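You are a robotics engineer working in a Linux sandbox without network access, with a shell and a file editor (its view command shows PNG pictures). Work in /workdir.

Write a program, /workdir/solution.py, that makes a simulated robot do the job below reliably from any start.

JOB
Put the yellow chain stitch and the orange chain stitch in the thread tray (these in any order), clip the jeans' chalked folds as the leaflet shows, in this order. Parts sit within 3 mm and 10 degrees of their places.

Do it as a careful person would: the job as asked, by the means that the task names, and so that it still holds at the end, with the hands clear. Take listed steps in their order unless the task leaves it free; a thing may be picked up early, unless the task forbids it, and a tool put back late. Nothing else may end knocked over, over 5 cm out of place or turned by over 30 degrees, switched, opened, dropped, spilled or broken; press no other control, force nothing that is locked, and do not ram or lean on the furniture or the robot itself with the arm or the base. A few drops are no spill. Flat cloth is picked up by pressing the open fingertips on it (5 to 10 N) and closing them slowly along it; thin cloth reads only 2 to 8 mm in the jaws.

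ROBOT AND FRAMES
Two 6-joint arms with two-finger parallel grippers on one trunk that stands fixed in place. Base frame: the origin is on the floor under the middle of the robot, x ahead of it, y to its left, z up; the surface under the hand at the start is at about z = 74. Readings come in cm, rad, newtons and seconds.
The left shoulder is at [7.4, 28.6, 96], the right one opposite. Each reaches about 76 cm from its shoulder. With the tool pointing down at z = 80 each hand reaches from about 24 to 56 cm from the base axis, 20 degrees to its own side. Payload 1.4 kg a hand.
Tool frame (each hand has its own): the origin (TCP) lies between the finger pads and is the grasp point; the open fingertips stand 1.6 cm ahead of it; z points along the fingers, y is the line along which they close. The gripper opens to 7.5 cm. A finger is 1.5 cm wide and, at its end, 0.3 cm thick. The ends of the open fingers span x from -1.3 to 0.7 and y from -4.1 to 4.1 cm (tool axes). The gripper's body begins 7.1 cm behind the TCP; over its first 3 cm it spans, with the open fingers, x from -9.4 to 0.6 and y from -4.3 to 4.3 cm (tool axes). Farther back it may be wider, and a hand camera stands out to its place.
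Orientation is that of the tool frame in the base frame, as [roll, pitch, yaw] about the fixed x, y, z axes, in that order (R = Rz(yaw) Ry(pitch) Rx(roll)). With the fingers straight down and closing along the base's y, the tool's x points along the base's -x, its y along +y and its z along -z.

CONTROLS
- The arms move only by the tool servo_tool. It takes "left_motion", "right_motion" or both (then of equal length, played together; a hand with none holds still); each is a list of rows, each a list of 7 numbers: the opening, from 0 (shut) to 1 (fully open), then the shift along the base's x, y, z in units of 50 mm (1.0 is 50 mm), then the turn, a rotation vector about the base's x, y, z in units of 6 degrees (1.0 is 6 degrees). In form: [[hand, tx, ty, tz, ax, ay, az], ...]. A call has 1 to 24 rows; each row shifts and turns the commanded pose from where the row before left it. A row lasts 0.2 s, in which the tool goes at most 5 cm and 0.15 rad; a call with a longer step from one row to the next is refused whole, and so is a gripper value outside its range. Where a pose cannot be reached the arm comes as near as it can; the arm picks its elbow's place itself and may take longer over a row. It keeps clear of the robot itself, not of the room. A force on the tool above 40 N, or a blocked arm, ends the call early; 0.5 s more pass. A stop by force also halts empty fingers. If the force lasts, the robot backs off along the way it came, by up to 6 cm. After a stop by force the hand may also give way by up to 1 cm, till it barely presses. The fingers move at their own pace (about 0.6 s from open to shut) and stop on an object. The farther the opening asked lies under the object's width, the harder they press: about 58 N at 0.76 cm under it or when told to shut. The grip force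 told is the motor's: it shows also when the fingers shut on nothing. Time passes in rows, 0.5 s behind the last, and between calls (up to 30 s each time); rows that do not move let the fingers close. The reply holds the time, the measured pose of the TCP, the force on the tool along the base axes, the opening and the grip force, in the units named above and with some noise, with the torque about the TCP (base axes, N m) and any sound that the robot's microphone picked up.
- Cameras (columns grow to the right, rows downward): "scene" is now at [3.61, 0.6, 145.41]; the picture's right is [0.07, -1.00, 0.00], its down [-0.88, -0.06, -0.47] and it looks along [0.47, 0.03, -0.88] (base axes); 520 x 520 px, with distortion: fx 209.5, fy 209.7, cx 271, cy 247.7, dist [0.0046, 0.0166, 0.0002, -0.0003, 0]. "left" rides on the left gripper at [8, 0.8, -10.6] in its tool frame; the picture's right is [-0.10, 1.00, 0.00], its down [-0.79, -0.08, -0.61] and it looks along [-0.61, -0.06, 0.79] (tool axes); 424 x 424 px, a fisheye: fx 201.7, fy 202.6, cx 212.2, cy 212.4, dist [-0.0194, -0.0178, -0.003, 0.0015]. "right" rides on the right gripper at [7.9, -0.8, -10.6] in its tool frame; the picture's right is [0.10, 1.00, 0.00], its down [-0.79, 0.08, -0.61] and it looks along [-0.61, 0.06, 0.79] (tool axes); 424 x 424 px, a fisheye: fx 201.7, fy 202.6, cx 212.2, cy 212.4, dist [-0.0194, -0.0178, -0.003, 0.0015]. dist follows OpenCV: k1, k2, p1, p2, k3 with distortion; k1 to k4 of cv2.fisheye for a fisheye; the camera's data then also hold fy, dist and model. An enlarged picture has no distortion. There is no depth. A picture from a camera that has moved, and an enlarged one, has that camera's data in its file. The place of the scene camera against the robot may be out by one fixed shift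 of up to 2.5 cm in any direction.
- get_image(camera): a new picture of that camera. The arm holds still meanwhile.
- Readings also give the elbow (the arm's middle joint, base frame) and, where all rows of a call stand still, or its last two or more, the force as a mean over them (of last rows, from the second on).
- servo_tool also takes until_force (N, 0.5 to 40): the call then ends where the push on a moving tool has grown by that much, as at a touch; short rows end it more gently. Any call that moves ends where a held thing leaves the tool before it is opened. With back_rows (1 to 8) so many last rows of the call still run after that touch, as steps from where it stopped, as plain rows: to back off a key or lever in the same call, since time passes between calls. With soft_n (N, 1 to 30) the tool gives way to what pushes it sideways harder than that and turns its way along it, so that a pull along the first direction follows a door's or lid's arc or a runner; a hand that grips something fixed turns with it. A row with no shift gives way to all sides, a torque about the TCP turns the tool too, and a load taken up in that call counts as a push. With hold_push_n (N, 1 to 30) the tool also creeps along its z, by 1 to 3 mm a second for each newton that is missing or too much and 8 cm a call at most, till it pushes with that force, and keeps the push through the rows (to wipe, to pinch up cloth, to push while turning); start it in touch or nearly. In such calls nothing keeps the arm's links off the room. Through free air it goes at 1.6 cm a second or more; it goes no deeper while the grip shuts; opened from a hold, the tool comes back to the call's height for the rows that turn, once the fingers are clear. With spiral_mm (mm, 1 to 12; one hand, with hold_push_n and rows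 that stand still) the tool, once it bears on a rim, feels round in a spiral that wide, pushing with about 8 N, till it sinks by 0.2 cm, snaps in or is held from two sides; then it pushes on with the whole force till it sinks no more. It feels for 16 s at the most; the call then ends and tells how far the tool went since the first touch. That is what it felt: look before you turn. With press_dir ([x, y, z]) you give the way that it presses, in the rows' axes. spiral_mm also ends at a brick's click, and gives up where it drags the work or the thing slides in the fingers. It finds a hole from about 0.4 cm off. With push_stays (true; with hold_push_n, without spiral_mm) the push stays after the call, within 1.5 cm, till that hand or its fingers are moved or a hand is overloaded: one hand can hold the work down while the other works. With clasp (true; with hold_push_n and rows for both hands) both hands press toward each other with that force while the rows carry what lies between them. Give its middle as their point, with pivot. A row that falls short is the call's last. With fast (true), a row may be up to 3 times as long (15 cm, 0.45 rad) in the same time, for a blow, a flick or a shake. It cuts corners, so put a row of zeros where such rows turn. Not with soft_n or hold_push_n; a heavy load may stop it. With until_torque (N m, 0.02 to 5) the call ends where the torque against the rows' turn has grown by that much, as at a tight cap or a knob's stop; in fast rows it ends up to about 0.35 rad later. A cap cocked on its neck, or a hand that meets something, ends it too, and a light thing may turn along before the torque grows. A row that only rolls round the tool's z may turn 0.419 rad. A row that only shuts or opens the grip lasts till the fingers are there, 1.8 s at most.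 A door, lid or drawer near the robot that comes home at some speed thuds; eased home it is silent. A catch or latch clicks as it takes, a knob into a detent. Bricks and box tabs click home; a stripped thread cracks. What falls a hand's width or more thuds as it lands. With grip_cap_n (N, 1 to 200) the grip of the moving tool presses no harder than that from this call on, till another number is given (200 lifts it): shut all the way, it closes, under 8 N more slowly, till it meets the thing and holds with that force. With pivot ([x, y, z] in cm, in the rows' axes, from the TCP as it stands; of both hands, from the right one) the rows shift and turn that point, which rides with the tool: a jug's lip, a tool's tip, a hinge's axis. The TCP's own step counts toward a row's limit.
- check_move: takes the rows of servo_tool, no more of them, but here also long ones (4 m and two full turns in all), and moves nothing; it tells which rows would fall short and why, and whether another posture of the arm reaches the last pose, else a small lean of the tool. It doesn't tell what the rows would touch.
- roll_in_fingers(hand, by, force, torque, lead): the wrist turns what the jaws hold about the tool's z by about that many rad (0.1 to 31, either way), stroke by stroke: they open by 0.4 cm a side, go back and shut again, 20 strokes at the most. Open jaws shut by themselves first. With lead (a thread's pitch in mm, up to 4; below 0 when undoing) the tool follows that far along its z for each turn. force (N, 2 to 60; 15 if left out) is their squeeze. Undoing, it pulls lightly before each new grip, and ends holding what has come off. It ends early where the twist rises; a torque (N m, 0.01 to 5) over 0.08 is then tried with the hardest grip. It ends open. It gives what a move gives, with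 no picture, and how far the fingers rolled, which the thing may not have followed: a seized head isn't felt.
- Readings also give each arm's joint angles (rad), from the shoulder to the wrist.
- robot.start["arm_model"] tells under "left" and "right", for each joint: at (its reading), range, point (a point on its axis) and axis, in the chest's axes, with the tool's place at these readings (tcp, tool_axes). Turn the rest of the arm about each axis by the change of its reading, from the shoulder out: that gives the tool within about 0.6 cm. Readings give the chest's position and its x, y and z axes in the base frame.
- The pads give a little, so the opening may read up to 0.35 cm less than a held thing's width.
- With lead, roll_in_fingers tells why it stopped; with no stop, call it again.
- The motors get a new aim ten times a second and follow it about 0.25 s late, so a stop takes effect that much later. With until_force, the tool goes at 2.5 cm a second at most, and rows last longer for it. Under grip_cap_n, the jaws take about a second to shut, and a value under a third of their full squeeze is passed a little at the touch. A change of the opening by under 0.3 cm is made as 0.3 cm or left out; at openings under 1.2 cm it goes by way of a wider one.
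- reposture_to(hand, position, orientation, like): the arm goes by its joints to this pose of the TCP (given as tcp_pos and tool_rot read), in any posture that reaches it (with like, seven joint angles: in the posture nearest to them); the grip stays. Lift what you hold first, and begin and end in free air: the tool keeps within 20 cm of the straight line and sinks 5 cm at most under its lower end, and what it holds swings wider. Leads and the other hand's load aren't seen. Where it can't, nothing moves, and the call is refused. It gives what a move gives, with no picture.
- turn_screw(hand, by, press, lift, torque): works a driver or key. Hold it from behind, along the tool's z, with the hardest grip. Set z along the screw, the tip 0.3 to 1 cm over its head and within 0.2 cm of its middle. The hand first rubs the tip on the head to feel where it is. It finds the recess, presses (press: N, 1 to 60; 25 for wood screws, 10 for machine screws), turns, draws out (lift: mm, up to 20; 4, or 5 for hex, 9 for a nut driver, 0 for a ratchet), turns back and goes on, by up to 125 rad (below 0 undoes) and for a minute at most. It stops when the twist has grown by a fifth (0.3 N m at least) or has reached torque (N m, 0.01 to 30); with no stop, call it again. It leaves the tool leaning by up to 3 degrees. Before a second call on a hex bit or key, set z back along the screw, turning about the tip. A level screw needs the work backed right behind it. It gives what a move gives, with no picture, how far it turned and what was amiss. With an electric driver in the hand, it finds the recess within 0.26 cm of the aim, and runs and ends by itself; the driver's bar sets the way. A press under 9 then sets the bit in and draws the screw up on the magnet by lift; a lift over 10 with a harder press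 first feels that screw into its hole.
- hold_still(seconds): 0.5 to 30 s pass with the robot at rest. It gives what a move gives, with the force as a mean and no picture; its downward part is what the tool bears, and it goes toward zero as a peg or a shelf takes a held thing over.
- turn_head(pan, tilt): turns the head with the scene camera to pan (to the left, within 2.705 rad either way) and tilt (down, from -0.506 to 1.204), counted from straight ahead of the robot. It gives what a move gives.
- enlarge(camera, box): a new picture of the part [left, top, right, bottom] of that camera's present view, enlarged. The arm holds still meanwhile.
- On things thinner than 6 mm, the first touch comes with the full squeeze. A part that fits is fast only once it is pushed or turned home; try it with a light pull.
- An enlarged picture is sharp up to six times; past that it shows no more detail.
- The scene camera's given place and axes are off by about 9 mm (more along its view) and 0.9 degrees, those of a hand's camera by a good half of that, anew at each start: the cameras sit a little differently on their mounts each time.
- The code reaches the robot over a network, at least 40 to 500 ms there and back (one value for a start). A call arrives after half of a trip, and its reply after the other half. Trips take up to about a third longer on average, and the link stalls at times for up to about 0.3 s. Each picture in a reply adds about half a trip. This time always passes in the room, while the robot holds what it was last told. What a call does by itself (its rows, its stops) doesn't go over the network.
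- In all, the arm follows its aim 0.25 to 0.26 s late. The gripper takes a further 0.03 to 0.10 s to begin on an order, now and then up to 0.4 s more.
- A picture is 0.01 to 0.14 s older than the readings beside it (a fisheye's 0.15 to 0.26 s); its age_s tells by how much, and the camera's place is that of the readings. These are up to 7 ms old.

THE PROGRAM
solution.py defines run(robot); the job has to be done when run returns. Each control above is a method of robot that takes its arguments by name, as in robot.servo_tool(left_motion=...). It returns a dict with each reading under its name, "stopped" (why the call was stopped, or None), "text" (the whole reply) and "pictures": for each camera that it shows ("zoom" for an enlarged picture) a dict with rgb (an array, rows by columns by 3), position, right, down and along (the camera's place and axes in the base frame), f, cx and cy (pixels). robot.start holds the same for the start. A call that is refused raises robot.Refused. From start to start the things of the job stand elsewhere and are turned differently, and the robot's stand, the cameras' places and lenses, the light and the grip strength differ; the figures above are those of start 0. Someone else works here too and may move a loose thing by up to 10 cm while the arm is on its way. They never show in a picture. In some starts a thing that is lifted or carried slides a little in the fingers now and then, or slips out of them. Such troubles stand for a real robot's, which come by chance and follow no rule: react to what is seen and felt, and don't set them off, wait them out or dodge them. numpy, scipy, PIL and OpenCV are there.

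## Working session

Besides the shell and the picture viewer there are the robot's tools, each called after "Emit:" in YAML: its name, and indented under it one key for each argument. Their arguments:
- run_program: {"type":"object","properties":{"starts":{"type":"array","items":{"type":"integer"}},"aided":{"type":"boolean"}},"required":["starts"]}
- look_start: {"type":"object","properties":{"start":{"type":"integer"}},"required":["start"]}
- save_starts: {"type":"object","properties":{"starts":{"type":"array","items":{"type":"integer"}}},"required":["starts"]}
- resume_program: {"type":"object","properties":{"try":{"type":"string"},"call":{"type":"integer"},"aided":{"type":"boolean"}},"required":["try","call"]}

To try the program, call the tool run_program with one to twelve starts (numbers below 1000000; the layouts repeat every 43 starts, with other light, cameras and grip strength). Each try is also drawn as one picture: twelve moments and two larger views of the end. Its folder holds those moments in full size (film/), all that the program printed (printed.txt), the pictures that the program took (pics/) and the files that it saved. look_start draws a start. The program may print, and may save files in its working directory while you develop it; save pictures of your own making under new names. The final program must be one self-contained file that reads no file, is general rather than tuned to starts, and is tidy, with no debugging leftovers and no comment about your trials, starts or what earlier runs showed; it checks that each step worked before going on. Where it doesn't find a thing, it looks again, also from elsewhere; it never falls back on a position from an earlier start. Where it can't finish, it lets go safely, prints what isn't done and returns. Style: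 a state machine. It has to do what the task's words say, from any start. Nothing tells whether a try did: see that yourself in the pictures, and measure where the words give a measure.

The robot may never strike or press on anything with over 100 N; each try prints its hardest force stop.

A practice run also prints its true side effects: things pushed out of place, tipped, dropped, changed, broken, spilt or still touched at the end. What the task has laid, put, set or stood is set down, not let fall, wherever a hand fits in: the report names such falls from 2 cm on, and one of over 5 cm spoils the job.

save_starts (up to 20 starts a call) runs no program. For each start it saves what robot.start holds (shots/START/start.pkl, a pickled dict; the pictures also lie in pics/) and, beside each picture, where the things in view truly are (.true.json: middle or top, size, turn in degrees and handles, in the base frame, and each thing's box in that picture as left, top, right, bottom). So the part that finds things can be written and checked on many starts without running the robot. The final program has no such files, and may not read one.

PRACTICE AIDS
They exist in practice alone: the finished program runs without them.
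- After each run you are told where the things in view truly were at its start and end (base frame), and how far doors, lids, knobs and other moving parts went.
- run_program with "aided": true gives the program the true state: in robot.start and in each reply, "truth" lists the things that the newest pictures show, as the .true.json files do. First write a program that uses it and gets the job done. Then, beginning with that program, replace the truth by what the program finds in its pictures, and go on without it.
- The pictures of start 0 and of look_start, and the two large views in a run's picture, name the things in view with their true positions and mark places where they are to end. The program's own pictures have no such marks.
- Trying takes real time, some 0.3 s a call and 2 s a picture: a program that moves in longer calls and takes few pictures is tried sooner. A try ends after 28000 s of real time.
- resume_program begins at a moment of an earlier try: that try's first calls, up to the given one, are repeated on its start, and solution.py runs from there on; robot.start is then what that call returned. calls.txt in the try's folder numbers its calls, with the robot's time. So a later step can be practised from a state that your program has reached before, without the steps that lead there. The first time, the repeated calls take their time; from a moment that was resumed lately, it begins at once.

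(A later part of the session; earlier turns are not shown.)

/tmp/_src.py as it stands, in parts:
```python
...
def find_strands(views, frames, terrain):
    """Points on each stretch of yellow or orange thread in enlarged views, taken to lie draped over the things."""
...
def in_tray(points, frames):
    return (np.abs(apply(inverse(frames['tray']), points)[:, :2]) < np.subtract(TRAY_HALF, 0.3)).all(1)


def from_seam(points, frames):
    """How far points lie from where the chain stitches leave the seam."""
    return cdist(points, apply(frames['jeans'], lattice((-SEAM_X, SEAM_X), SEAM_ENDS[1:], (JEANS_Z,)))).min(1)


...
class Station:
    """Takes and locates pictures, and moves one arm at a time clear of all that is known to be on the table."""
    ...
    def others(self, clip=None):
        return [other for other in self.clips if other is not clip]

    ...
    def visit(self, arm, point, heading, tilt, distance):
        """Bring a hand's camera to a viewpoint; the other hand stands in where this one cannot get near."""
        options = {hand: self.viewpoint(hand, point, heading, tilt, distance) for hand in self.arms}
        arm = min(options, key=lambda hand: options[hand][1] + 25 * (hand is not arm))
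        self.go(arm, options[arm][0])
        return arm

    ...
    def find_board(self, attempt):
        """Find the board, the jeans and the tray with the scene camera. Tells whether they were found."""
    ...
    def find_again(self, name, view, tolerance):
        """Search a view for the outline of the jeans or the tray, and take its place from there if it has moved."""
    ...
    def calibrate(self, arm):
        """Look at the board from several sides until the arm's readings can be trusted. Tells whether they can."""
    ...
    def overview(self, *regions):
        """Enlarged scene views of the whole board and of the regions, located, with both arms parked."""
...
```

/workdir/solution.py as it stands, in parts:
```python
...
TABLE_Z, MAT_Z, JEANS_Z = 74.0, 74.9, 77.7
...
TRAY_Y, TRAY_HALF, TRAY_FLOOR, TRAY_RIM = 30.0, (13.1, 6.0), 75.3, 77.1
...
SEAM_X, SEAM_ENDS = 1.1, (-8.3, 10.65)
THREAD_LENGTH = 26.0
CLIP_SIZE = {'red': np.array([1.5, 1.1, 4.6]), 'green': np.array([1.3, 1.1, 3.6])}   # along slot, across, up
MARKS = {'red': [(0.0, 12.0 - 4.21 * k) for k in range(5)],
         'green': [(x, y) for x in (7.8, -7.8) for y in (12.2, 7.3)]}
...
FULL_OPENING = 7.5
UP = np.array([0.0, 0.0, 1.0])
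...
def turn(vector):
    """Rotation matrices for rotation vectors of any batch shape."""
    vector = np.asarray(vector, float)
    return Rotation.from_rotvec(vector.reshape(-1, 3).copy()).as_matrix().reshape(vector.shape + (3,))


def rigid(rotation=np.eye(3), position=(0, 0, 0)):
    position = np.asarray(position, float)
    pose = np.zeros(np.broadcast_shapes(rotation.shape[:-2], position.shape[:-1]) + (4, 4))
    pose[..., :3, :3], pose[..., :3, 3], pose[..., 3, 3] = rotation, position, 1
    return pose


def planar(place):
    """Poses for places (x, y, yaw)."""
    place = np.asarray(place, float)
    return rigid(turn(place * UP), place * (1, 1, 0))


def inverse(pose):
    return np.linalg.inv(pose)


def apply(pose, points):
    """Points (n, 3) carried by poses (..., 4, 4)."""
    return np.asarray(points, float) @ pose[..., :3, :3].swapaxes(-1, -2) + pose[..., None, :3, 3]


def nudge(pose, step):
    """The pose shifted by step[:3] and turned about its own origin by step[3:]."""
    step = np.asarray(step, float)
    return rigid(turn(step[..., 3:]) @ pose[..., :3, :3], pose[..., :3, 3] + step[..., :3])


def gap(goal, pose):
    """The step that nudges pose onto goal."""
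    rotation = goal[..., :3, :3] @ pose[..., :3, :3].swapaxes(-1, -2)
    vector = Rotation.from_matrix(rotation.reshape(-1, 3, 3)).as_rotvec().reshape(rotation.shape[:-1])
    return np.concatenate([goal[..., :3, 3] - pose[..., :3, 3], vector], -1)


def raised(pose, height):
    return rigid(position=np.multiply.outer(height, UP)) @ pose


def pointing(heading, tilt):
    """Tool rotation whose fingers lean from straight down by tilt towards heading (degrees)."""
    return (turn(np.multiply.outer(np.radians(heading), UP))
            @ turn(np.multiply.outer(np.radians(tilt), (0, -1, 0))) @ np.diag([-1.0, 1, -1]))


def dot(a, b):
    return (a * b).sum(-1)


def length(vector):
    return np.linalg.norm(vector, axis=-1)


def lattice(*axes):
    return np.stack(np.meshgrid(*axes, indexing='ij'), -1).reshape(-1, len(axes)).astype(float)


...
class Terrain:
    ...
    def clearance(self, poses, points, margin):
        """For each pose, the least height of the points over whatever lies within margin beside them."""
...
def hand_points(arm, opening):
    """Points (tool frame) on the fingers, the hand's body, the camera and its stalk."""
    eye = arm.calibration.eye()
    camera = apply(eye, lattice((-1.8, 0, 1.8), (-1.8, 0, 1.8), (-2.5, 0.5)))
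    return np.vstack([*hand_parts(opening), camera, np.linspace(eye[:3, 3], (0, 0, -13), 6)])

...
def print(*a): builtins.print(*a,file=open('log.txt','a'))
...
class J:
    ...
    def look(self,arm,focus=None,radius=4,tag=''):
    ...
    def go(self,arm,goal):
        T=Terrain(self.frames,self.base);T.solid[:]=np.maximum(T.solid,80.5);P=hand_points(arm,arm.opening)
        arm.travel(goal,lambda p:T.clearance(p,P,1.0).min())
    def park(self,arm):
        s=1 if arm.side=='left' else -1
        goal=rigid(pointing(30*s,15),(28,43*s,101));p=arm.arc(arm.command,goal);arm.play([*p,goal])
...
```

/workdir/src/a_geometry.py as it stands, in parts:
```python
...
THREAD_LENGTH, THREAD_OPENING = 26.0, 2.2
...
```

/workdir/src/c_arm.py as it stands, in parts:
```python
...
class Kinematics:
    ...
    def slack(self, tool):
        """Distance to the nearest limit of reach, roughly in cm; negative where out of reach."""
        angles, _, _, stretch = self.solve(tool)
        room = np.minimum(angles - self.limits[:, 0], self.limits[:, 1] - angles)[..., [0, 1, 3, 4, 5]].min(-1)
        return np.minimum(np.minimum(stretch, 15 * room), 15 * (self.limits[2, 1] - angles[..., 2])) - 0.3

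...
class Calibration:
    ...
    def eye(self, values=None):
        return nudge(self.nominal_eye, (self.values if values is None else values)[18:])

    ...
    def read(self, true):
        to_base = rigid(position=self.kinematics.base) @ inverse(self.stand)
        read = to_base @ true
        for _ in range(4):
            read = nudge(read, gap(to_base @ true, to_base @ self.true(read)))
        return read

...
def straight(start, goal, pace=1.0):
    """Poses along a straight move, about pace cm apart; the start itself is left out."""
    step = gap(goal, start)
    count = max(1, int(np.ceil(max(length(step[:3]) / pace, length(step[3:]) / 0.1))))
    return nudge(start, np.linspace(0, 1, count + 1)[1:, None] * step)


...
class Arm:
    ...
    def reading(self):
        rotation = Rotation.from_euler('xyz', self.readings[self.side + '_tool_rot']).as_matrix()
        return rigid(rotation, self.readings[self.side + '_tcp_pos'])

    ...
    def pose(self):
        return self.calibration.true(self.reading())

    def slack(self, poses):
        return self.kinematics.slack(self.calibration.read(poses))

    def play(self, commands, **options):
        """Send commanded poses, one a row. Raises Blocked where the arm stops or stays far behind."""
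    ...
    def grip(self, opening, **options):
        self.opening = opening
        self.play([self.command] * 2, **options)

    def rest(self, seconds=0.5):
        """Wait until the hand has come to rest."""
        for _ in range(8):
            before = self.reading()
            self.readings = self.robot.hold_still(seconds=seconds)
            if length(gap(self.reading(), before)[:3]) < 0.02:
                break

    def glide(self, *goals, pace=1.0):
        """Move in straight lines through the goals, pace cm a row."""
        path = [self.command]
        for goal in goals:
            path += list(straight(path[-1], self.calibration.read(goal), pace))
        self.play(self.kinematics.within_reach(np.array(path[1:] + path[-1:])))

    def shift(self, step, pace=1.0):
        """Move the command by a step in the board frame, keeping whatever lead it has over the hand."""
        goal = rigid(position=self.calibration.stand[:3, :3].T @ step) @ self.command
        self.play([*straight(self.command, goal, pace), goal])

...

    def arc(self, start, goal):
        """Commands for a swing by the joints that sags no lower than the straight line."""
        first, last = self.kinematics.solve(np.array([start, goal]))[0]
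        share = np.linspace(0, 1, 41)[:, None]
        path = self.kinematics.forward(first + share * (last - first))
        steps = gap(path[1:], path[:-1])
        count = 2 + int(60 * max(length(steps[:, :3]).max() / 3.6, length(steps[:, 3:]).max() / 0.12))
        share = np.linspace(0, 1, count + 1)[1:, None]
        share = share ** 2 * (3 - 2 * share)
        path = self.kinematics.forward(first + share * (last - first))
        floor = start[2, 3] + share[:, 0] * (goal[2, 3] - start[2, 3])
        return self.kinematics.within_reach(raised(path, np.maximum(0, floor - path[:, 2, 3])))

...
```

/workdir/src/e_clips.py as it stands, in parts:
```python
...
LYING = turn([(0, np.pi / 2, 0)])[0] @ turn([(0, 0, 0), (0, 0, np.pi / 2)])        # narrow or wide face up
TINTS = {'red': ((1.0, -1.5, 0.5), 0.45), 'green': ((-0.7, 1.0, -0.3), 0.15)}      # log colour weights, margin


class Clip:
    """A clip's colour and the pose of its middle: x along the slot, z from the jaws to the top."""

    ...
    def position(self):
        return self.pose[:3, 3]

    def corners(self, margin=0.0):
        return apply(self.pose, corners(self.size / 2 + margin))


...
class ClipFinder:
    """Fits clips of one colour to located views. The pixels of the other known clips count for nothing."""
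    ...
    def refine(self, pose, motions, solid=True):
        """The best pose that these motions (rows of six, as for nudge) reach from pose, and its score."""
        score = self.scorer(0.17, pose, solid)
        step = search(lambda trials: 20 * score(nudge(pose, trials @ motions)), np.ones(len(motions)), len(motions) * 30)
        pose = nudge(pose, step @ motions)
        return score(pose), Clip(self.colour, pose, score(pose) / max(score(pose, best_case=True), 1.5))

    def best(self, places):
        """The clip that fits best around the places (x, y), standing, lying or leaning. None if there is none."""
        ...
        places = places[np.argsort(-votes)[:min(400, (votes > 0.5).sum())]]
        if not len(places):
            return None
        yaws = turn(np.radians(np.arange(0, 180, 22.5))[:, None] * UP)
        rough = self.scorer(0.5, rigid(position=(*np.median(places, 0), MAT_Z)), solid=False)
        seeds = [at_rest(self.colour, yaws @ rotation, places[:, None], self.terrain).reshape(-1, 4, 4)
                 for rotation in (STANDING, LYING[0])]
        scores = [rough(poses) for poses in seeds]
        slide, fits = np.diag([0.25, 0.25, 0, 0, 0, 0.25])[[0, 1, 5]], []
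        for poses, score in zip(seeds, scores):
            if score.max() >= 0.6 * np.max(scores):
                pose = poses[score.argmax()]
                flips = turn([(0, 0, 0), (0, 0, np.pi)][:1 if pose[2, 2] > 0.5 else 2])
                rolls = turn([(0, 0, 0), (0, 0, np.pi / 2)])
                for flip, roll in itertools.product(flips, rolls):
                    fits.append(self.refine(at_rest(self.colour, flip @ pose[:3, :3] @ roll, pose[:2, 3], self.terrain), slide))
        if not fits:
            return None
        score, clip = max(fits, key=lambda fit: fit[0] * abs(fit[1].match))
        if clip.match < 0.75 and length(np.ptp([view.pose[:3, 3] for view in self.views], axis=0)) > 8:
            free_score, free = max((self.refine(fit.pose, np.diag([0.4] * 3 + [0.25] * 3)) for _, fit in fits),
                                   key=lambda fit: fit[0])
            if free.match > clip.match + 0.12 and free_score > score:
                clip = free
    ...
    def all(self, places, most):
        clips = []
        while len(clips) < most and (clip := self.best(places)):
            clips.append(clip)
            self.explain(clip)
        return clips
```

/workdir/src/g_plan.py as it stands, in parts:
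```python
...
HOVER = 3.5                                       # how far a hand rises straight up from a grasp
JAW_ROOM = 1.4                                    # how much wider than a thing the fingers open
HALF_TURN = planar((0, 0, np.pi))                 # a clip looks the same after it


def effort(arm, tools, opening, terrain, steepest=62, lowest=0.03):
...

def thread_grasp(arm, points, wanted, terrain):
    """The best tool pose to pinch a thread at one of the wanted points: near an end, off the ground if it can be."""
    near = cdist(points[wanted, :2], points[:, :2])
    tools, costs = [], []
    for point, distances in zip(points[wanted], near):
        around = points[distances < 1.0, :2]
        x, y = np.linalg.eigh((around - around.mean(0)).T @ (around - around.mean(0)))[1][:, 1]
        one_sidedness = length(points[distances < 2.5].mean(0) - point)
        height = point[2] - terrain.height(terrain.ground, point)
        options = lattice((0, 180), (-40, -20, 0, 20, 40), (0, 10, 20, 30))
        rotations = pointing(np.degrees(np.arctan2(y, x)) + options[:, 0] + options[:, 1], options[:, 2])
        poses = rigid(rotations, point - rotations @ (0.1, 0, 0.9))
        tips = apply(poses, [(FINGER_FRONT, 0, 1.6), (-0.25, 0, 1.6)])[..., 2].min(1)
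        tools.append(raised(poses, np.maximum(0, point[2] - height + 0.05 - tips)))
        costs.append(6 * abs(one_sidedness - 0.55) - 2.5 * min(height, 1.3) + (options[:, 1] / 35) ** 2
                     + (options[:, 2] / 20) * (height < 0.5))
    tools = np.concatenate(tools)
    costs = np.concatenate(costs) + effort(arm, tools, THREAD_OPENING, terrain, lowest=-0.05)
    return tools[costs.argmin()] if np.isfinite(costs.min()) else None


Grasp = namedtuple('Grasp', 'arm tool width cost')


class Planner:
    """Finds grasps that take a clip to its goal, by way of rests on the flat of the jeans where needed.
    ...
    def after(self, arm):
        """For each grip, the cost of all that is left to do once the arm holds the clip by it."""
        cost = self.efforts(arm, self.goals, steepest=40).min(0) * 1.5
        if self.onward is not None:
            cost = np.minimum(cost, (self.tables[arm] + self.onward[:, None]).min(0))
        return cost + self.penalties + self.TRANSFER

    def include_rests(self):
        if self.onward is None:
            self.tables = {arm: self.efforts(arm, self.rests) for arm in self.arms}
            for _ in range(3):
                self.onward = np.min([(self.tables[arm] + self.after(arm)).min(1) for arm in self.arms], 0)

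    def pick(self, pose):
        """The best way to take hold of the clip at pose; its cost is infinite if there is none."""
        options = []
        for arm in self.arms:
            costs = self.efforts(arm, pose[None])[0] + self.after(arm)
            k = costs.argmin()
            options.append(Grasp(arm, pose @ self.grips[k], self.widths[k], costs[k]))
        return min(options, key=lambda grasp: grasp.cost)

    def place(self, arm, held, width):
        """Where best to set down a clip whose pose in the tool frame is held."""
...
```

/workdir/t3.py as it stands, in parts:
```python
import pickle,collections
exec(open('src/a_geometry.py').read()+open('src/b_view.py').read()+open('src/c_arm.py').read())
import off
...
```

```bash
cd /workdir; python - <<'EOF'
s=open('src/c_arm.py').read()
a=s.index("    def shift(self");b=s.index("    def arc(self")
s=s[:a]+'''    def shift(self, step, twist=(0, 0, 0)):
        """Shift and turn the command in the board's axes, keeping whatever lead it has over the hand."""
        axes = self.calibration.stand[:3, :3]
        goal = nudge(self.command, np.r_[step @ axes, twist @ axes])
        self.play([*straight(self.command, goal), goal])

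    def miss(self, goal, point):
        """How far a point of the tool is from where it would be at the goal."""
        return (apply(goal, [point]) - apply(self.pose(), [point]))[0]

    def lead(self):
        """How far the command lies beyond the hand."""
        return gap(self.command, self.reading())[:3]

    def settle(self, goal, point=(0, 0, 1), tolerance=0.05):
        """Lead the command past the goal until friction lets a point of the tool arrive."""
        step = gap(goal, self.pose())
        if length(step[3:]) > 0.025:
            self.shift(step[:3], step[3:])
        for _ in range(6):
            miss = self.miss(goal, point)
            if length(miss * (1, 1, 0.5)) < tolerance or length(self.lead()) > 1.2:
                break
            self.shift(miss)

    def leaning(self, position, heading):
        """The most upright tool pose at position, with this heading, that is well within reach."""
        tilts = np.arange(-25, 46, 2.5)
        poses = rigid(pointing(heading, tilts), position)
        return poses[(np.abs(tilts - 5) - 50 * np.minimum(self.slack(poses), 1.5)).argmin()]

'''+s[b:]
open('src/c_arm.py','w').write(s)
s=open('src/g_plan.py').read()
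s=s.replace('''def thread_grasp(arm, points, wanted, terrain):
    """The best tool pose to pinch a thread at one of the wanted points: near an end, off the ground if it can be."""
''','''def thread_grasp(arm, points, wanted, terrain):
    """The best way to pinch a thread at one of the wanted points: near an end, off the ground if it can be."""
''').replace('''    return tools[costs.argmin()] if np.isfinite(costs.min()) else None


Grasp = namedtuple('Grasp', 'arm tool width cost')
''','''    return Grasp(arm, tools[costs.argmin()], 0.0, costs.min())
''').replace('''# a clip looks the same after it
''','''# a clip looks the same after it
Grasp = namedtuple('Grasp', 'arm tool width cost')                     # the cost is infinite if there is no way
''')
open('src/g_plan.py','w').write(s)
EOF
cat > src/i_job.py <<'EOF'


# ---------------------------------------------------------------- the job

class Stuck(Exception):
    """A step has been tried too often."""


class Job:
    """The state machine. Each state is a method that returns the next state."""
    THREAD_VIEWS = (((5, 24), 0, 5, 28), ((0, 20), -70, 10, 26), ((4, 26), 30, 15, 24), ((0, 12), -35, 10, 30))
    SWEEP = ((0, -28), (-10, -38), (10, -38), (-12, -20), (12, -20), (0, -48), (0, -8), (0, 8), (0, 24), (-18, 0))

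    def __init__(self, robot):
        self.station = Station(robot)
        self.tries = Counter()
        self.threads_done = False
        self.marks = [(colour, mark) for colour, marks in MARKS.items() for mark in marks]
        self.placed = {}                          # the clips that were seen to sit right, by their mark's number
        self.unseen = []                          # the clips that have not been seen from close by yet
        self.grasp = self.strand = self.clip = self.planner = self.held = self.goal = None
        self.holding = None                       # 'thread' or 'clip' while a hand holds one

    def run(self):
        state = self.survey
        while state:
            try:
                state = state()
            except Blocked:
                state = self.recover
            except Lost:
                state = self.start_over
            except (Stuck, self.station.robot.Refused) as trouble:
                state = None if state == self.give_up else self.give_up
                print('Stopping:', trouble)
        self.report()

    def count(self, what, most):
        """Count one more try of something and return how many went before."""
        if self.tries[what] >= most:
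            raise Stuck(f'could not {what}')
        self.tries[what] += 1
        return self.tries[what] - 1

    def report(self):
        if not self.threads_done:
            print('Not done: the chain stitches are not both in the thread tray.')
        for number, (colour, mark) in enumerate(self.marks):
            if number not in self.placed:
                print(f'Not done: no {colour} clip sits right at the mark at x = {mark[0]:.1f}, y = {mark[1]:.1f} cm.')

    # ---- getting started

    def survey(self):
        """Find the board with the scene camera, and calibrate both arms on it."""
        station = self.station
        station.clips, self.placed, self.unseen = [], {}, []
        if not station.find_board(self.count('find the board', 6)):
            return self.survey
        if not all(station.calibrate(arm) for arm in (station.right, station.left)):
            return self.survey
        return self.find_clips if self.threads_done else self.find_thread

    # ---- the threads

    def find_thread(self):
        """Look over the seam's end and the tray. Thread that lies outside the tray is to be taken next."""
        station = self.station
        self.count('get the threads into the tray', 24)
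        (x, y), *direction = self.THREAD_VIEWS[self.tries['clean looks'] % len(self.THREAD_VIEWS)]
        tray = station.frames['tray']
        middle = np.array([x, y, MAT_Z]) + (tray[:3, 3] - (0, TRAY_Y, 0)) / 2
        arm = station.visit(station.left, middle, *direction)
        views = station.look(arm, lattice((-9, 9), (8, 25), (MAT_Z,)),
                             *(apply(tray, corners((10, 10, 0)) + (x, 0, MAT_Z)) for x in (-8, 8)))
        station.find_again('tray', views[0], 1.5)
        strands = find_strands(views[1:], station.frames, station.terrain())
        stray = [strand for strand in strands if (~in_tray(strand, station.frames)).sum() > 1]
        if stray:
            self.tries['clean looks'] = 0
            self.strand = min(stray, key=lambda strand: from_seam(strand, station.frames).min())
            return self.reach_thread
        self.tries['clean looks'] += 1
        if self.tries['clean looks'] < 2:
            return self.find_thread
        self.threads_done = True
        return self.find_clips

    def is_sewn(self):
        return from_seam(self.strand, self.station.frames).min() < 3.5

    def plan_pinch(self, arms):
        frames, strand = self.station.frames, self.strand
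        distances = from_seam(strand, frames)
        wanted = distances > distances.max() - 3 if self.is_sewn() else ~in_tray(strand, frames)
        terrain = self.station.terrain()
        return min((thread_grasp(arm, strand, wanted, terrain) for arm in arms), key=lambda grasp: grasp.cost)

    def reach_thread(self):
        """Hover over the thread and make sure that it is still there."""
        station = self.station
        self.grasp = self.plan_pinch([station.left])
        if not np.isfinite(self.grasp.cost):
            self.tries['clean looks'] = self.count('reach a thread', 4) + 1
            return self.find_thread
        arm, tool = self.grasp.arm, self.grasp.tool
        arm.opening = THREAD_OPENING
        station.go(arm, raised(tool, HOVER))
        pinch = apply(tool, [(0.1, 0, 0.9)])
        views = station.look(arm, pinch + corners((4, 4, 0)))
        strands = find_strands(views[1:], station.frames, station.terrain())
        return self.pinch_thread if any(cdist(pinch[:, :2], s[:, :2]).min() < 0.8 for s in strands) else self.find_thread

    def pinch_thread(self):
        arm, tool = self.grasp.arm, self.grasp.tool
        arm.glide(tool, pace=0.7)
        arm.settle(tool, tolerance=0.12)
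        arm.grip(0, grip_cap_n=200)
        self.holding = 'thread'
        return self.pull_thread if self.is_sewn() else self.lay_thread

    def pull_thread(self):
        """Draw the thread out along its seam, so that the jeans are not lifted."""
        arm, tool = self.grasp.arm, self.grasp.tool
        start, end = tool[:3, 3].copy(), apply(self.station.frames['jeans'], [(0, SEAM_ENDS[1] + THREAD_LENGTH + 2.3, 80.5)])[0]
        start[2] = end[2]
        heading = np.degrees(np.arctan2(-tool[1, 0], -tool[0, 0]))
        arm.glide(rigid(tool[:3, :3], start + 2 * (end - start) / length(end - start)), arm.leaning(end, heading), pace=0.8)
        return self.lay_thread

    def lay_thread(self):
        """Lift the thread until it hangs over one end of the tray, lay it down towards the other, and let go."""
        arm, tool, tray = self.grasp.arm, self.grasp.tool, self.station.frames['tray']
        near = self.strand[length(self.strand - tool[:3, 3]) < 5]
        side = -np.sign(dot(near.mean(0) - apply(tool, [(0.1, 0, 0.9)])[0], tool[:3, 0] * (1, 1, 0)))
        lane = (0.8, -0.8)[self.count('lay the threads', 12) % 2]
        heading = np.degrees(np.arctan2(tray[1, 0], tray[0, 0]))
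        path = [arm.leaning(point, heading) for point in apply(tray, [
            (side * x, lane, z) for x, z in ((5.5, 102), (5.5, 96), (1.5, 88), (-4, 81), (-8.5, 78.2), (-8.5, TRAY_FLOOR + 2))])]
        arm.glide(raised(arm.pose(), 6), path[0], pace=1.2)
        arm.rest(4.0)
        arm.glide(*path[1:], pace=0.7)
        arm.grip(THREAD_OPENING + 1)
        self.holding = None
        arm.glide(raised(path[-1], 6))
        return self.find_thread

    # ---- finding the clips

    def next_mark(self):
        return next((number for number in range(len(self.marks)) if number not in self.placed), None)

    def seat(self, number):
        """The pose of a clip that sits right at a mark."""
        colour, (x, y) = self.marks[number]
        return self.station.frames['jeans'] @ rigid(turn(UP * np.pi / 2), (x, y, JEANS_Z + CLIP_SIZE[colour][2] / 2))

    def loose(self, colour):
        return [clip for clip in self.station.clips if clip.colour == colour and clip not in self.placed.values()]

    def forget(self, clip):
        self.station.clips = self.station.others(clip)
        self.unseen = [other for other in self.unseen if other is not clip]
        self.placed = {number: other for number, other in self.placed.items() if other is not clip}

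    def add_missing(self, views, places):
        """Search the views for as many clips as are not accounted for."""
        station = self.station
        for colour, marks in MARKS.items():
            missing = len(marks) - sum(clip.colour == colour for clip in station.clips)
            found = ClipFinder(views, colour, station.terrain(), station.clips).all(places, missing) if missing else []
            station.clips += found
            self.unseen += found

    def find_clips(self):
        """Bring the list of clips up to date from the scene camera, and from a hand's if that is not enough."""
        station = self.station
        self.count('find the clips', 40)
        views = station.overview(*(lattice((-20, 20), ys, (76,)) for ys in ((-58, -15), (-22, 20))))
        terrain = station.terrain()
        for clip in list(station.clips):
            if ClipFinder(views[1:], clip.colour, terrain).refine(clip.pose, SLIDE * 0.5)[1].match < 0.3:
                self.forget(clip)
        self.add_missing(views[1:], PLACES)
        return self.inspect_clips

    def sweep(self):
        """Search one more part of the table with a hand's camera."""
        station = self.station
        attempt = self.count('find a missing clip', 2 * len(self.SWEEP))
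        point = np.array([*self.SWEEP[attempt % len(self.SWEEP)], MAT_Z])
        arm = station.visit(station.right if point[1] < 5 else station.left, point, (-20, 40)[attempt >= len(self.SWEEP)], 15, 28)
        self.add_missing(station.look(arm, point + corners((13, 13, 0)))[1:], PLACES)
        return self.inspect_clips

    def refit(self, clip, views, reach):
        """Fit a known clip anew within reach of where it was. Tells whether it is there; if not it is forgotten."""
        station = self.station
        places = clip.position[:2] + lattice(*[np.linspace(-reach, reach, 11)] * 2)
        found = ClipFinder(views, clip.colour, station.terrain(), station.others(clip)).best(places)
        if found:
            clip.pose, clip.match = found.pose, found.match
        else:
            self.forget(clip)
        return bool(found)

    def inspect_clips(self):
        """Look from close by at the clips that were only seen from afar."""
        station = self.station
        if not self.unseen:
            return self.choose_clip
        self.count('inspect the clips', 60)
        group = sorted(self.unseen, key=lambda clip: length(clip.position - self.unseen[0].position))[:2]
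        group = [clip for clip in group if length(clip.position - group[0].position) < 7]
        middle = np.mean([clip.position for clip in group], 0)
        arm = station.visit(station.right if middle[1] < 5 else station.left, middle, 30, 15, 20)
        views = station.look(arm, *(clip.position + corners((3.5, 3.5, 1)) for clip in group))
        for clip, view in zip(group, views[1:]):
            self.unseen.remove(clip)
            self.refit(clip, [view], 2.0)
        return self.inspect_clips

    # ---- placing a clip

    def choose_clip(self):
        """Choose the clip for the next mark, and the hand and grip to take it with."""
        station, number = self.station, self.next_mark()
        if number is None:
            return self.final_check
        seat, clips = self.seat(number), self.loose(self.marks[number][0])
        if not clips:
            return self.sweep
        self.count(f'clip mark {number + 1}', 12)
        in_the_way = [clip for clip in clips if length((clip.position - seat[:3, 3])[:2]) < 2.5]
        planners = {clip: Planner(station.arms, clip, seat, station.frames, station.terrain(clip))
                    for clip in in_the_way or ([self.clip] if self.clip in clips else clips)}
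        grasps = {clip: planner.pick(clip.pose) for clip, planner in planners.items()}
        if min(grasp.cost for grasp in grasps.values()) > 6:
            for clip, planner in planners.items():
                planner.include_rests()
                grasps[clip] = planner.pick(clip.pose)
        self.clip = min(grasps, key=lambda clip: grasps[clip].cost)
        self.grasp, self.planner = grasps[self.clip], planners[self.clip]
        if np.isfinite(self.grasp.cost):
            return self.reach_clip
        for clip in clips:
            self.forget(clip)
        return self.find_clips

    def reach_clip(self):
        """Hover over the clip and see exactly where it is now."""
        station, clip = self.station, self.clip
        for _ in range(3):
            arm, tool = self.grasp.arm, self.grasp.tool
            arm.opening = self.grasp.width + JAW_ROOM
            station.go(arm, raised(tool, HOVER))
            if not self.refit(clip, station.look(arm, clip.position + corners((3, 3, 1)))[1:], 0.8):
                return self.find_clips
            self.grasp = self.planner.pick(clip.pose, like=self.grasp)
            if not np.isfinite(self.grasp.cost):
                break
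            step = gap(self.grasp.tool, tool)
            if self.grasp.arm is arm and length(step[:3]) < 1.0 and length(step[3:]) < 0.3:
                return self.grip_clip
        return self.choose_clip

    def grip_clip(self):
        """Close the fingers on the clip, and check by their width that they hold it as planned."""
        clip, (arm, tool, width, _) = self.clip, self.grasp
        arm.opening = width + JAW_ROOM
        arm.glide(raised(tool, HOVER), tool, pace=0.8)
        arm.settle(tool)
        arm.grip(0, grip_cap_n=30)
        self.forget(clip)
        held = inverse(arm.pose()) @ clip.pose
        if width < 2 and abs(arm.width() + 0.08 - width) > abs(arm.width() + 0.08 - (clip.size[:2].sum() - width)) + 0.06:
            held, width = held @ planar((0, 0, np.pi / 2)), clip.size[:2].sum() - width
        if not -0.36 < arm.width() - width < 0.2:
            arm.grip(width + JAW_ROOM + 0.5)
            arm.glide(raised(tool, HOVER + 2))
            return self.find_clips
        self.held, self.grasp, self.holding = squared_up(held), self.grasp._replace(width=width), 'clip'
        return self.carry_clip

    def carry_clip(self):
        """Carry the clip to just over its mark, or over a rest on the way there."""
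        arm = self.grasp.arm
        self.count(f'carry a clip to mark {self.next_mark() + 1}', 16)
        self.goal = self.planner.place(arm, self.held, self.grasp.width)
        self.station.go(arm, raised(self.goal @ inverse(self.held), self.drop()), self.load())
        return self.aim_clip

    def load(self):
        return apply(self.held, corners(self.clip.size / 2))

    def drop(self):
        """How far above its goal the clip hovers: just clear of the fold."""
        terrain = self.station.terrain()
        return 0.6 + max(0.4, -terrain.clearance(self.goal, lattice(*np.linspace(-0.5, 0.5, 3) * self.clip.size[:, None]), 0.25))

    def aim_clip(self):
        """See how the clip sits in the fingers and where the hand is, until its foot is right over the goal."""
        station, arm, clip = self.station, self.grasp.arm, self.clip
        for attempt in range(4):
            clip.pose = arm.pose() @ self.held
            views = station.look(arm, clip.position + corners((2.5, 2.5, 2)), held=clip)
            held = held_pose(views[1:], arm, clip, self.held, station)
            if held is None:
                return self.recover
            self.held = held
            hover = raised(self.goal @ inverse(held), self.drop())
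            if length(gap(hover, arm.pose())[3:]) > 0.2:
                return self.carry_clip
            foot = self.load().T @ (apply(hover, self.load())[:, 2] < apply(hover, self.load())[:, 2].mean()) / 4
            if attempt and length(arm.miss(hover, foot)[:2]) < 0.09:
                break
            arm.settle(hover, foot)
        return self.set_clip

    def set_clip(self):
        """Lower the clip in small steps until it stands, press it down and let go."""
        arm, clip = self.grasp.arm, self.clip
        tool, free_lead = self.goal @ inverse(self.held), arm.lead()
        foot = apply(self.held, [inverse(self.goal)[:3, :3] @ UP * (JEANS_Z - self.goal[2, 3])])[0]
        for _ in range(20):
            miss = arm.miss(tool, foot)
            if free_lead[2] - arm.lead()[2] > 1.2:
                break
            arm.shift(miss * (0.6, 0.6, 0) - 0.35 * UP)
        if arm.miss(tool, foot)[2] < -0.35:
            arm.glide(raised(tool, self.drop() + 1))
            return self.carry_clip
        arm.shift(UP * 0.9)
        arm.grip(self.grasp.width + JAW_ROOM)
        self.holding, clip.pose = None, self.goal
        self.station.clips.append(clip)
        arm.glide(raised(arm.pose(), HOVER + 1), pace=0.8)
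        return self.check_clip

    def check_clip(self):
        """Look at the clip from two sides. It counts as placed only if it is seen to sit right down at its mark."""
        station, arm, clip, number = self.station, self.grasp.arm, self.clip, self.next_mark()
        region, seat = clip.position + corners((2.5, 2.5, 2)), self.seat(number)
        views = station.look(arm, region)[1:]
        if length(clip.position - seat[:3, 3]) > 1:
            return self.choose_clip if self.refit(clip, views, 1.0) else self.find_clips
        heading = np.degrees(np.arctan2(-arm.pose()[1, 0], -arm.pose()[0, 0]))
        arm = station.visit(arm, clip.position, heading - 70 * np.sign(heading), 15, 19)
        views += station.look(arm, region)[1:]
        finder = ClipFinder(views, clip.colour, station.terrain(), station.others(clip))
        found = finder.refine(clip.pose, np.diag([0.2, 0.2, 0.2, 0.05, 0.05, 0.05]))[1]
        if found.match < 0.7:
            self.forget(clip)
            return self.find_clips
        clip.pose = found.pose
        error = min((gap(clip.pose, pose) for pose in (seat, seat @ HALF_TURN)), key=lambda step: length(step[3:]))
        if length(error[:3]) < (0.18 if self.tries[f'clip mark {number + 1}'] < 4 else 0.27) and length(error[3:]) < 0.14:
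            self.placed[number] = clip
        return self.choose_clip

    # ---- ending, and getting out of trouble

    def final_check(self):
        """With the hands clear, see that all is still in its place."""
        station = self.station
        views = station.overview(lattice((-10, 10), (-8, 16), (79,)))
        for clip in list(self.placed.values()):
            if ClipFinder(views[1:], clip.colour, station.terrain()).refine(clip.pose, SLIDE * 0.5)[1].match < 0.4:
                self.forget(clip)
        return None if self.next_mark() is None else self.find_clips

    def put_down(self):
        """Lower whatever the hand still holds to just above what lies under it, open the fingers and rise."""
        arm = self.grasp.arm
        if self.holding == 'thread' or self.holding and arm.width() > 0.6:
            points = np.vstack([hand_points(arm, arm.width() + JAW_ROOM), *([self.load()] if self.holding == 'clip' else [])])
            self.holding = None
            arm.glide(raised(arm.pose(), 0.1 - self.station.terrain().clearance(arm.pose(), points, 0.25)))
        self.holding = None
        arm.grip(min(arm.width() + JAW_ROOM, FULL_OPENING))
        arm.glide(raised(arm.pose(), HOVER + 2))

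    def recover(self):
        """After a move that was stopped, or a load that was lost: get clear and look afresh."""
        self.count('move freely', 16)
        if self.grasp:
            self.put_down()
        return self.find_clips if self.threads_done else self.find_thread

    def start_over(self):
        if self.grasp:
            self.put_down()
        return self.survey

    def give_up(self):
        try:
            if self.holding:
                self.put_down()
            self.station.park(*self.station.arms)
        except Blocked:
            print('A hand could not be moved clear.')


def run(robot):
    Job(robot).run()
EOF
python - <<'EOF'
s=open('/workdir/src/e_clips.py').read()
s=s.replace("""# log colour weights, margin
""","""# log colour weights, margin
SLIDE = np.diag([0.25, 0.25, 0, 0, 0, 0.25])[[0, 1, 5]]                            # motions on level ground
PLACES = lattice(np.arange(-26, 26, 0.4), np.arange(-60, 40, 0.4))                 # where a clip may be,
PLACES = PLACES[(PLACES[:, 0] < 19) | (PLACES[:, 1] < -24)]                        # short of the leaflet's drawings
""").replace("slide, fits = np.diag([0.25, 0.25, 0, 0, 0, 0.25])[[0, 1, 5]], []","fits = []").replace("self.terrain), slide))","self.terrain), SLIDE))")
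s+='''

def squared_up(held):
    """A clip's pose in the tool frame once the closing fingers have centred it and laid its faces flat."""
    normal = held[:3, np.abs(held[1, :3]).argmax()]
    return nudge(held, np.r_[0, -held[1, 3], 0, np.cross(normal * np.sign(normal[1]), (0, 1, 0))])


def held_pose(views, arm, clip, held, station):
    """The pose of a held clip in the tool frame, refitted between the fingers. None if it is not seen there."""
    tool = views[0].pose @ inverse(arm.calibration.eye())
    closing = tool[:3, 1]
    level = np.cross(closing, UP) / length(np.cross(closing, UP))
    finder = ClipFinder(views, clip.colour, station.terrain(), station.clips)
    for slip, shift, swing in ((0.3, 0.08, 0.06), (0.6, 0.4, 0.3)):
        motions = np.array([np.r_[slip * np.cross(level, closing), 0, 0, 0], np.r_[shift * level, 0, 0, 0],
                            np.r_[0, 0, 0, swing * closing]])
        found = finder.refine(tool @ held, motions)[1]
        if found.match > 0.85:
            break
    return inverse(tool) @ found.pose if found.match > 0.4 else None
'''
open('/workdir/src/e_clips.py','w').write(s)
s=open('/workdir/src/g_plan.py').read()
s=s.replace('''    def pick(self, pose):
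        """The best way to take hold of the clip at pose; its cost is infinite if there is none."""
''','''    def pick(self, pose, like=None):
        """The best way to take hold of the clip at pose, leaning towards a grasp like the one given."""
''').replace('''            k = costs.argmin()
''','''            if like:
                costs += np.minimum(3 * length(gap(pose @ self.grips, like.tool)[:, 3:]) + (arm is not like.arm), 1.5)
            k = costs.argmin()
''')
open('/workdir/src/g_plan.py','w').write(s)
EOF
cat > src/dev_wrap.py <<'EOF'


# ================= development wrapper
import pickle,builtins,time,traceback
np.set_printoptions(precision=2,suppress=True,linewidth=220)
DEG=np.r_[1,1,1,[57.3]*3]
class DEV: pass
def log(*a): builtins.print(DEV.spy.calls,*a,file=open('log.txt','a'))
class Spy:
    def __init__(s,robot):
        s.r=robot;s.start=robot.start;s.Refused=robot.Refused;s.n=0;s.truth={};s.calls=0;s.t=0;s.seen={};s.note(robot.start)
    def note(s,r):
        if 'truth' in r:
            s.truth=r['truth']
            for t in r['truth']:
                if 'board' in t['name']: s.B=np.array(t['centre'])*(1,1,0)
    def __getattr__(s,name):
        def f(**k):
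            r=getattr(s.r,name)(**k);s.calls+=1;s.t=r.get('time_s',s.t)
            for p in r.get('pictures',{}).values(): p['n']=s.n;s.n+=1
            s.note(r)
            extra=[l for l in r['text'].split('\n') if not l.startswith(('left_','right_','chest','head','time_s','left joints','right joints'))]
            if name in('servo_tool','hold_still') and (extra or r['stopped']): log('   !!',r['stopped'],extra)
            return r
        return f
def true_clip(colour,p):
    if not DEV.spy.truth: return ''
    T=[t for t in DEV.spy.truth if colour in t['name'] and 'clip' in t['name']]
    if not T: return ''
    t=min(T,key=lambda t:length(np.array(t['centre'])-DEV.spy.B-p))
    return 'TRUE %s yaw %.0f tilt %.0f'%(np.array(t['centre'])-DEV.spy.B,t['yaw'],t['tilt'])
def desc(c):
    R=c.pose;k='S%.0f/%.0f'%(np.degrees(np.arctan2(R[1,0],R[0,0])),np.degrees(np.arccos(min(R[2,2],1)))) if R[2,2]>.7 else 'L%.0f%s'%(np.degrees(np.arctan2(R[1,2],R[0,2])),'w' if abs(R[2,1])>.7 else 'n')
    return '%s %s %s m%.2f'%(c.colour,c.position,k,c.match)
def tdesc(T): return '%s h%.0f t%.0f'%(T[:3,3],np.degrees(np.arctan2(-T[1,0],-T[0,0])),np.degrees(np.arcsin(-T[2,0]))*-1)
def hook(owner,name,after):
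    f=getattr(owner,name) if not isinstance(owner,dict) else owner[name]
    def g(*a,**k):
        r=f(*a,**k);after(r,*a,**k);return r
    if isinstance(owner,dict): owner[name]=g
    else: setattr(owner,name,g)
REC=[]
def record(views,**k):
    st=DEV.job.station
    REC.append(dict(call=DEV.spy.calls,n=[v.picture.get('n') for v in views],pose=views[0].pose,base=st.base,frames=dict(st.frames),truth=DEV.spy.truth,B=getattr(DEV.spy,'B',None),state=DEV.state,clips=[(c.colour,c.pose) for c in st.clips],**k));pickle.dump(REC,open('log.pkl','wb'))
def on_look(views,st,arm,*regions,held=None):
    cal=arm.calibration
    log('  look',arm.side,'pics',[v.picture['n'] for v in views],'OK' if not st.unlocated else 'FAILED','pred',gap(views[0].pose,DEV.guess)*DEG,'jeans',(gap(st.frames['jeans'],np.eye(4))*DEG)[[0,1,5]],'tries',DEV.fits)
    record(views,eye=cal.eye(),w=arm.width(),side=arm.side,read=arm.reading(),good=not st.unlocated,guess=DEV.guess,held=DEV.job.held)
_locate=Station.locate
def locate(self,views,*a):
    DEV.guess=views[0].pose;DEV.fits=0;DEV.fix=_locate(self,views,*a);return DEV.fix
Station.locate=locate
def on_fit(r,*a): DEV.fits+=1
hook(globals(),'fit_lines',on_fit)
hook(Station,'look',on_look)
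hook(Station,'overview',lambda V,st,*a:(log('  overview',[v.picture['n'] for v in V],DEV.fix is not None,gap(V[0].pose,DEV.guess)*DEG,'tries',DEV.fits),record(V)))
hook(Station,'find_board',lambda r,st,a:log('  board',r,(gap(inverse(st.base),np.eye(4))*DEG)[[0,1,5]],getattr(DEV.spy,'B',None)))
hook(Station,'find_again',lambda r,st,n,*a:log('  again',n,(gap(st.frames[n],np.eye(4))*DEG)[[0,1,5]]))
hook(globals(),'find_strands',lambda S,V,fr,t:log('  strands',*['n%d out%d %s..%s'%(len(s),(~in_tray(s,fr)).sum(),s.min(0).round(1),s.max(0).round(1)) for s in S]))
hook(Job,'refit',lambda r,j,c,*a:log('  refit',r,desc(c),true_clip(c.colour,c.position)))
hook(Job,'add_missing',lambda r,j,*a:[log('  unseen',desc(c),true_clip(c.colour,c.position)) for c in j.unseen])
def on_held(h,views,arm,clip,held,st):
    if h is None: return log('  held NONE')
    p=views[0].pose@inverse(arm.calibration.eye())@h
    log('  held',h[:3,3],'change',gap(h,held)*DEG,'at',p[:3,3],'m%.2f'%DEV.match,true_clip(clip.colour,p[:3,3]))
hook(globals(),'held_pose',on_held)
def on_refine(r,*a,**k): DEV.match=r[1].match
hook(ClipFinder,'refine',on_refine)
def on_shift(r,arm,step,*a):
    if DEV.verbose: log('    shift',step,'->',arm.pose()[:3,3],'lead',arm.lead(),'F',arm.readings[arm.side+'_ft_force'],'w',arm.width())
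hook(Arm,'shift',on_shift)
hook(Arm,'grip',lambda r,arm,o,**k:log('  grip',o,'->',arm.width(),tdesc(arm.pose())))
def on_state(name):
    f=getattr(Job,name)
    def g(self):
        DEV.state=name;t0=time.process_time();log(name,'t=%.0f'%DEV.spy.t)
        try: r=f(self)
        except Exception as e:
            log('  EXC',repr(e))
            if not isinstance(e,(Blocked,Lost,Stuck)): log(traceback.format_exc())
            raise
        if name in('choose_clip','reach_clip','reach_thread') and self.grasp: log('  grasp',self.grasp.arm.side,tdesc(self.grasp.tool),'w',self.grasp.width,'cost %.1f'%self.grasp.cost,'cpu %.1f'%(time.process_time()-t0))
        if name=='carry_clip': log('  goal',desc(Clip(self.clip.colour,self.goal)))
        if name=='check_clip': log('  CHECK',desc(self.clip),'m%.2f'%DEV.match,'placed',sorted(self.placed),true_clip(self.clip.colour,self.clip.position))
        if DEV.stop(self,name): return None
        return r
    g.__name__=name;setattr(Job,name,g)
for _n in 'survey find_thread reach_thread pinch_thread pull_thread lay_thread find_clips sweep inspect_clips choose_clip reach_clip grip_clip carry_clip aim_clip set_clip check_clip final_check recover start_over give_up'.split(): on_state(_n)
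DEV.verbose=False;DEV.stop=lambda job,name:False;DEV.setup=lambda job:None
def run(robot):
    DEV.spy=Spy(robot);DEV.job=Job(DEV.spy);DEV.setup(DEV.job);DEV.job.run();log('END t=%.0f cpu %.0f'%(DEV.spy.t,time.process_time()))
EOF
cat > build.sh <<'EOF'
#!/bin/bash
# build.sh [extra dev lines]  |  build.sh final
cd /workdir
if [ "$1" = final ]; then cat src/[a-z]_*.py > solution.py; else cat src/[a-z]_*.py src/dev_wrap.py > solution.py; echo -e "$1" >> solution.py; fi
python -c "import solution" && wc -l solution.py
EOF
chmod +x build.sh; ./build.sh "DEV.verbose=True\nDEV.stop=lambda j,n:len(j.placed)>=1 or j.tries['clip mark 1']>=3"
```

```text
1741 solution.py
```

Emit:
run_program:
  starts: [0]
  aided: true

```text
start 0: the program ran to its end; ended at 489 s after 248 calls; force stops 0; side effects: none; picture: runs/016_start0/film.png
truly, at the start (base frame, cm): yellow chain stitch middle [39.1, 11.1, 77.5]; tray top [40.5, 36.0, 75.3], turned 0.0 degrees; orange chain stitch middle [41.9, 11.1, 77.5]; red fold clip middle [30.5, -19.0, 77.2], turned 0.0 degrees; red fold clip middle [35.5, -19.0, 77.2], turned 0.0 degrees; red fold clip middle [40.5, -19.0, 77.2], turned 0.0 degrees; red fold clip middle [45.5, -19.0, 77.2], turned 0.0 degrees; red fold clip middle [50.5, -19.0, 77.2], turned 0.0 degrees; green dart clip middle [36.1, -32.9, 74.6], turned 22.0 degrees; green dart clip middle [27.4, -29.3, 76.7], turned 57.0 degrees; green dart clip middle [37.9, -23.7, 76.7], turned -175.0 degrees; green dart clip middle [39.3, -34.8, 75.8], turned -157.0 degrees; jeans on the padded form middle [40.5, 4.5, 77.2], turned -90.0 degrees; unpicking board middle [40.5, 6.0, 75.0], turned -90.0 degrees; thread tray middle [40.5, 36.0, 76.0],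 turned 0.0 degrees
truly, at the end (base frame, cm): yellow chain stitch middle [40.2, 35.2, 75.4]; tray top [40.5, 36.0, 75.3], turned 0.0 degrees; orange chain stitch middle [40.5, 36.8, 75.4]; red fold clip middle [40.5, 18.1, 80.0], turned 89.0 degrees; red fold clip middle [35.5, -19.0, 77.2], turned 0.0 degrees; red fold clip middle [40.5, -19.0, 77.2], turned 0.0 degrees; red fold clip middle [45.5, -19.0, 77.2], turned 0.0 degrees; red fold clip middle [50.5, -19.0, 77.2], turned 0.0 degrees; green dart clip middle [36.1, -32.9, 74.6], turned 22.0 degrees; green dart clip middle [27.4, -29.3, 76.7], turned 57.0 degrees; green dart clip middle [37.9, -23.7, 76.7], turned -175.0 degrees; green dart clip middle [39.3, -34.8, 75.8], turned -157.0 degrees; jeans on the padded form middle [40.5, 4.5, 77.2], turned -90.0 degrees; unpicking board middle [40.5, 6.0, 75.0], turned -90.0 degrees; thread tray middle [40.5, 36.0, 76.0], turned 0.0 degrees; taking-in leaflet middle [74.5, 18.9, 87.3], turned -77.0 degrees
Not done: no red clip sits right at the mark at x = 0.0, y = 7.8 cm.
Not done: no red clip sits right at the mark at x = 0.0, y = 3.6 cm.
Not done: no red clip sits right at the mark at x = 0.0, y = -0.6 cm.
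Not done: no red clip sits right at the mark at x = 0.0, y = -4.8 cm.
Not done: no green clip sits right at the mark at x = 7.8, y = 12.2 cm.
Not done: no green clip sits right at the mark at x = 7.8, y = 7.3 cm.
Not done: no green clip sits right at the mark at x = -7.8, y = 12.2 cm.
Not done: no green clip sits right at the mark at x = -7.8, y = 7.3 cm.
```

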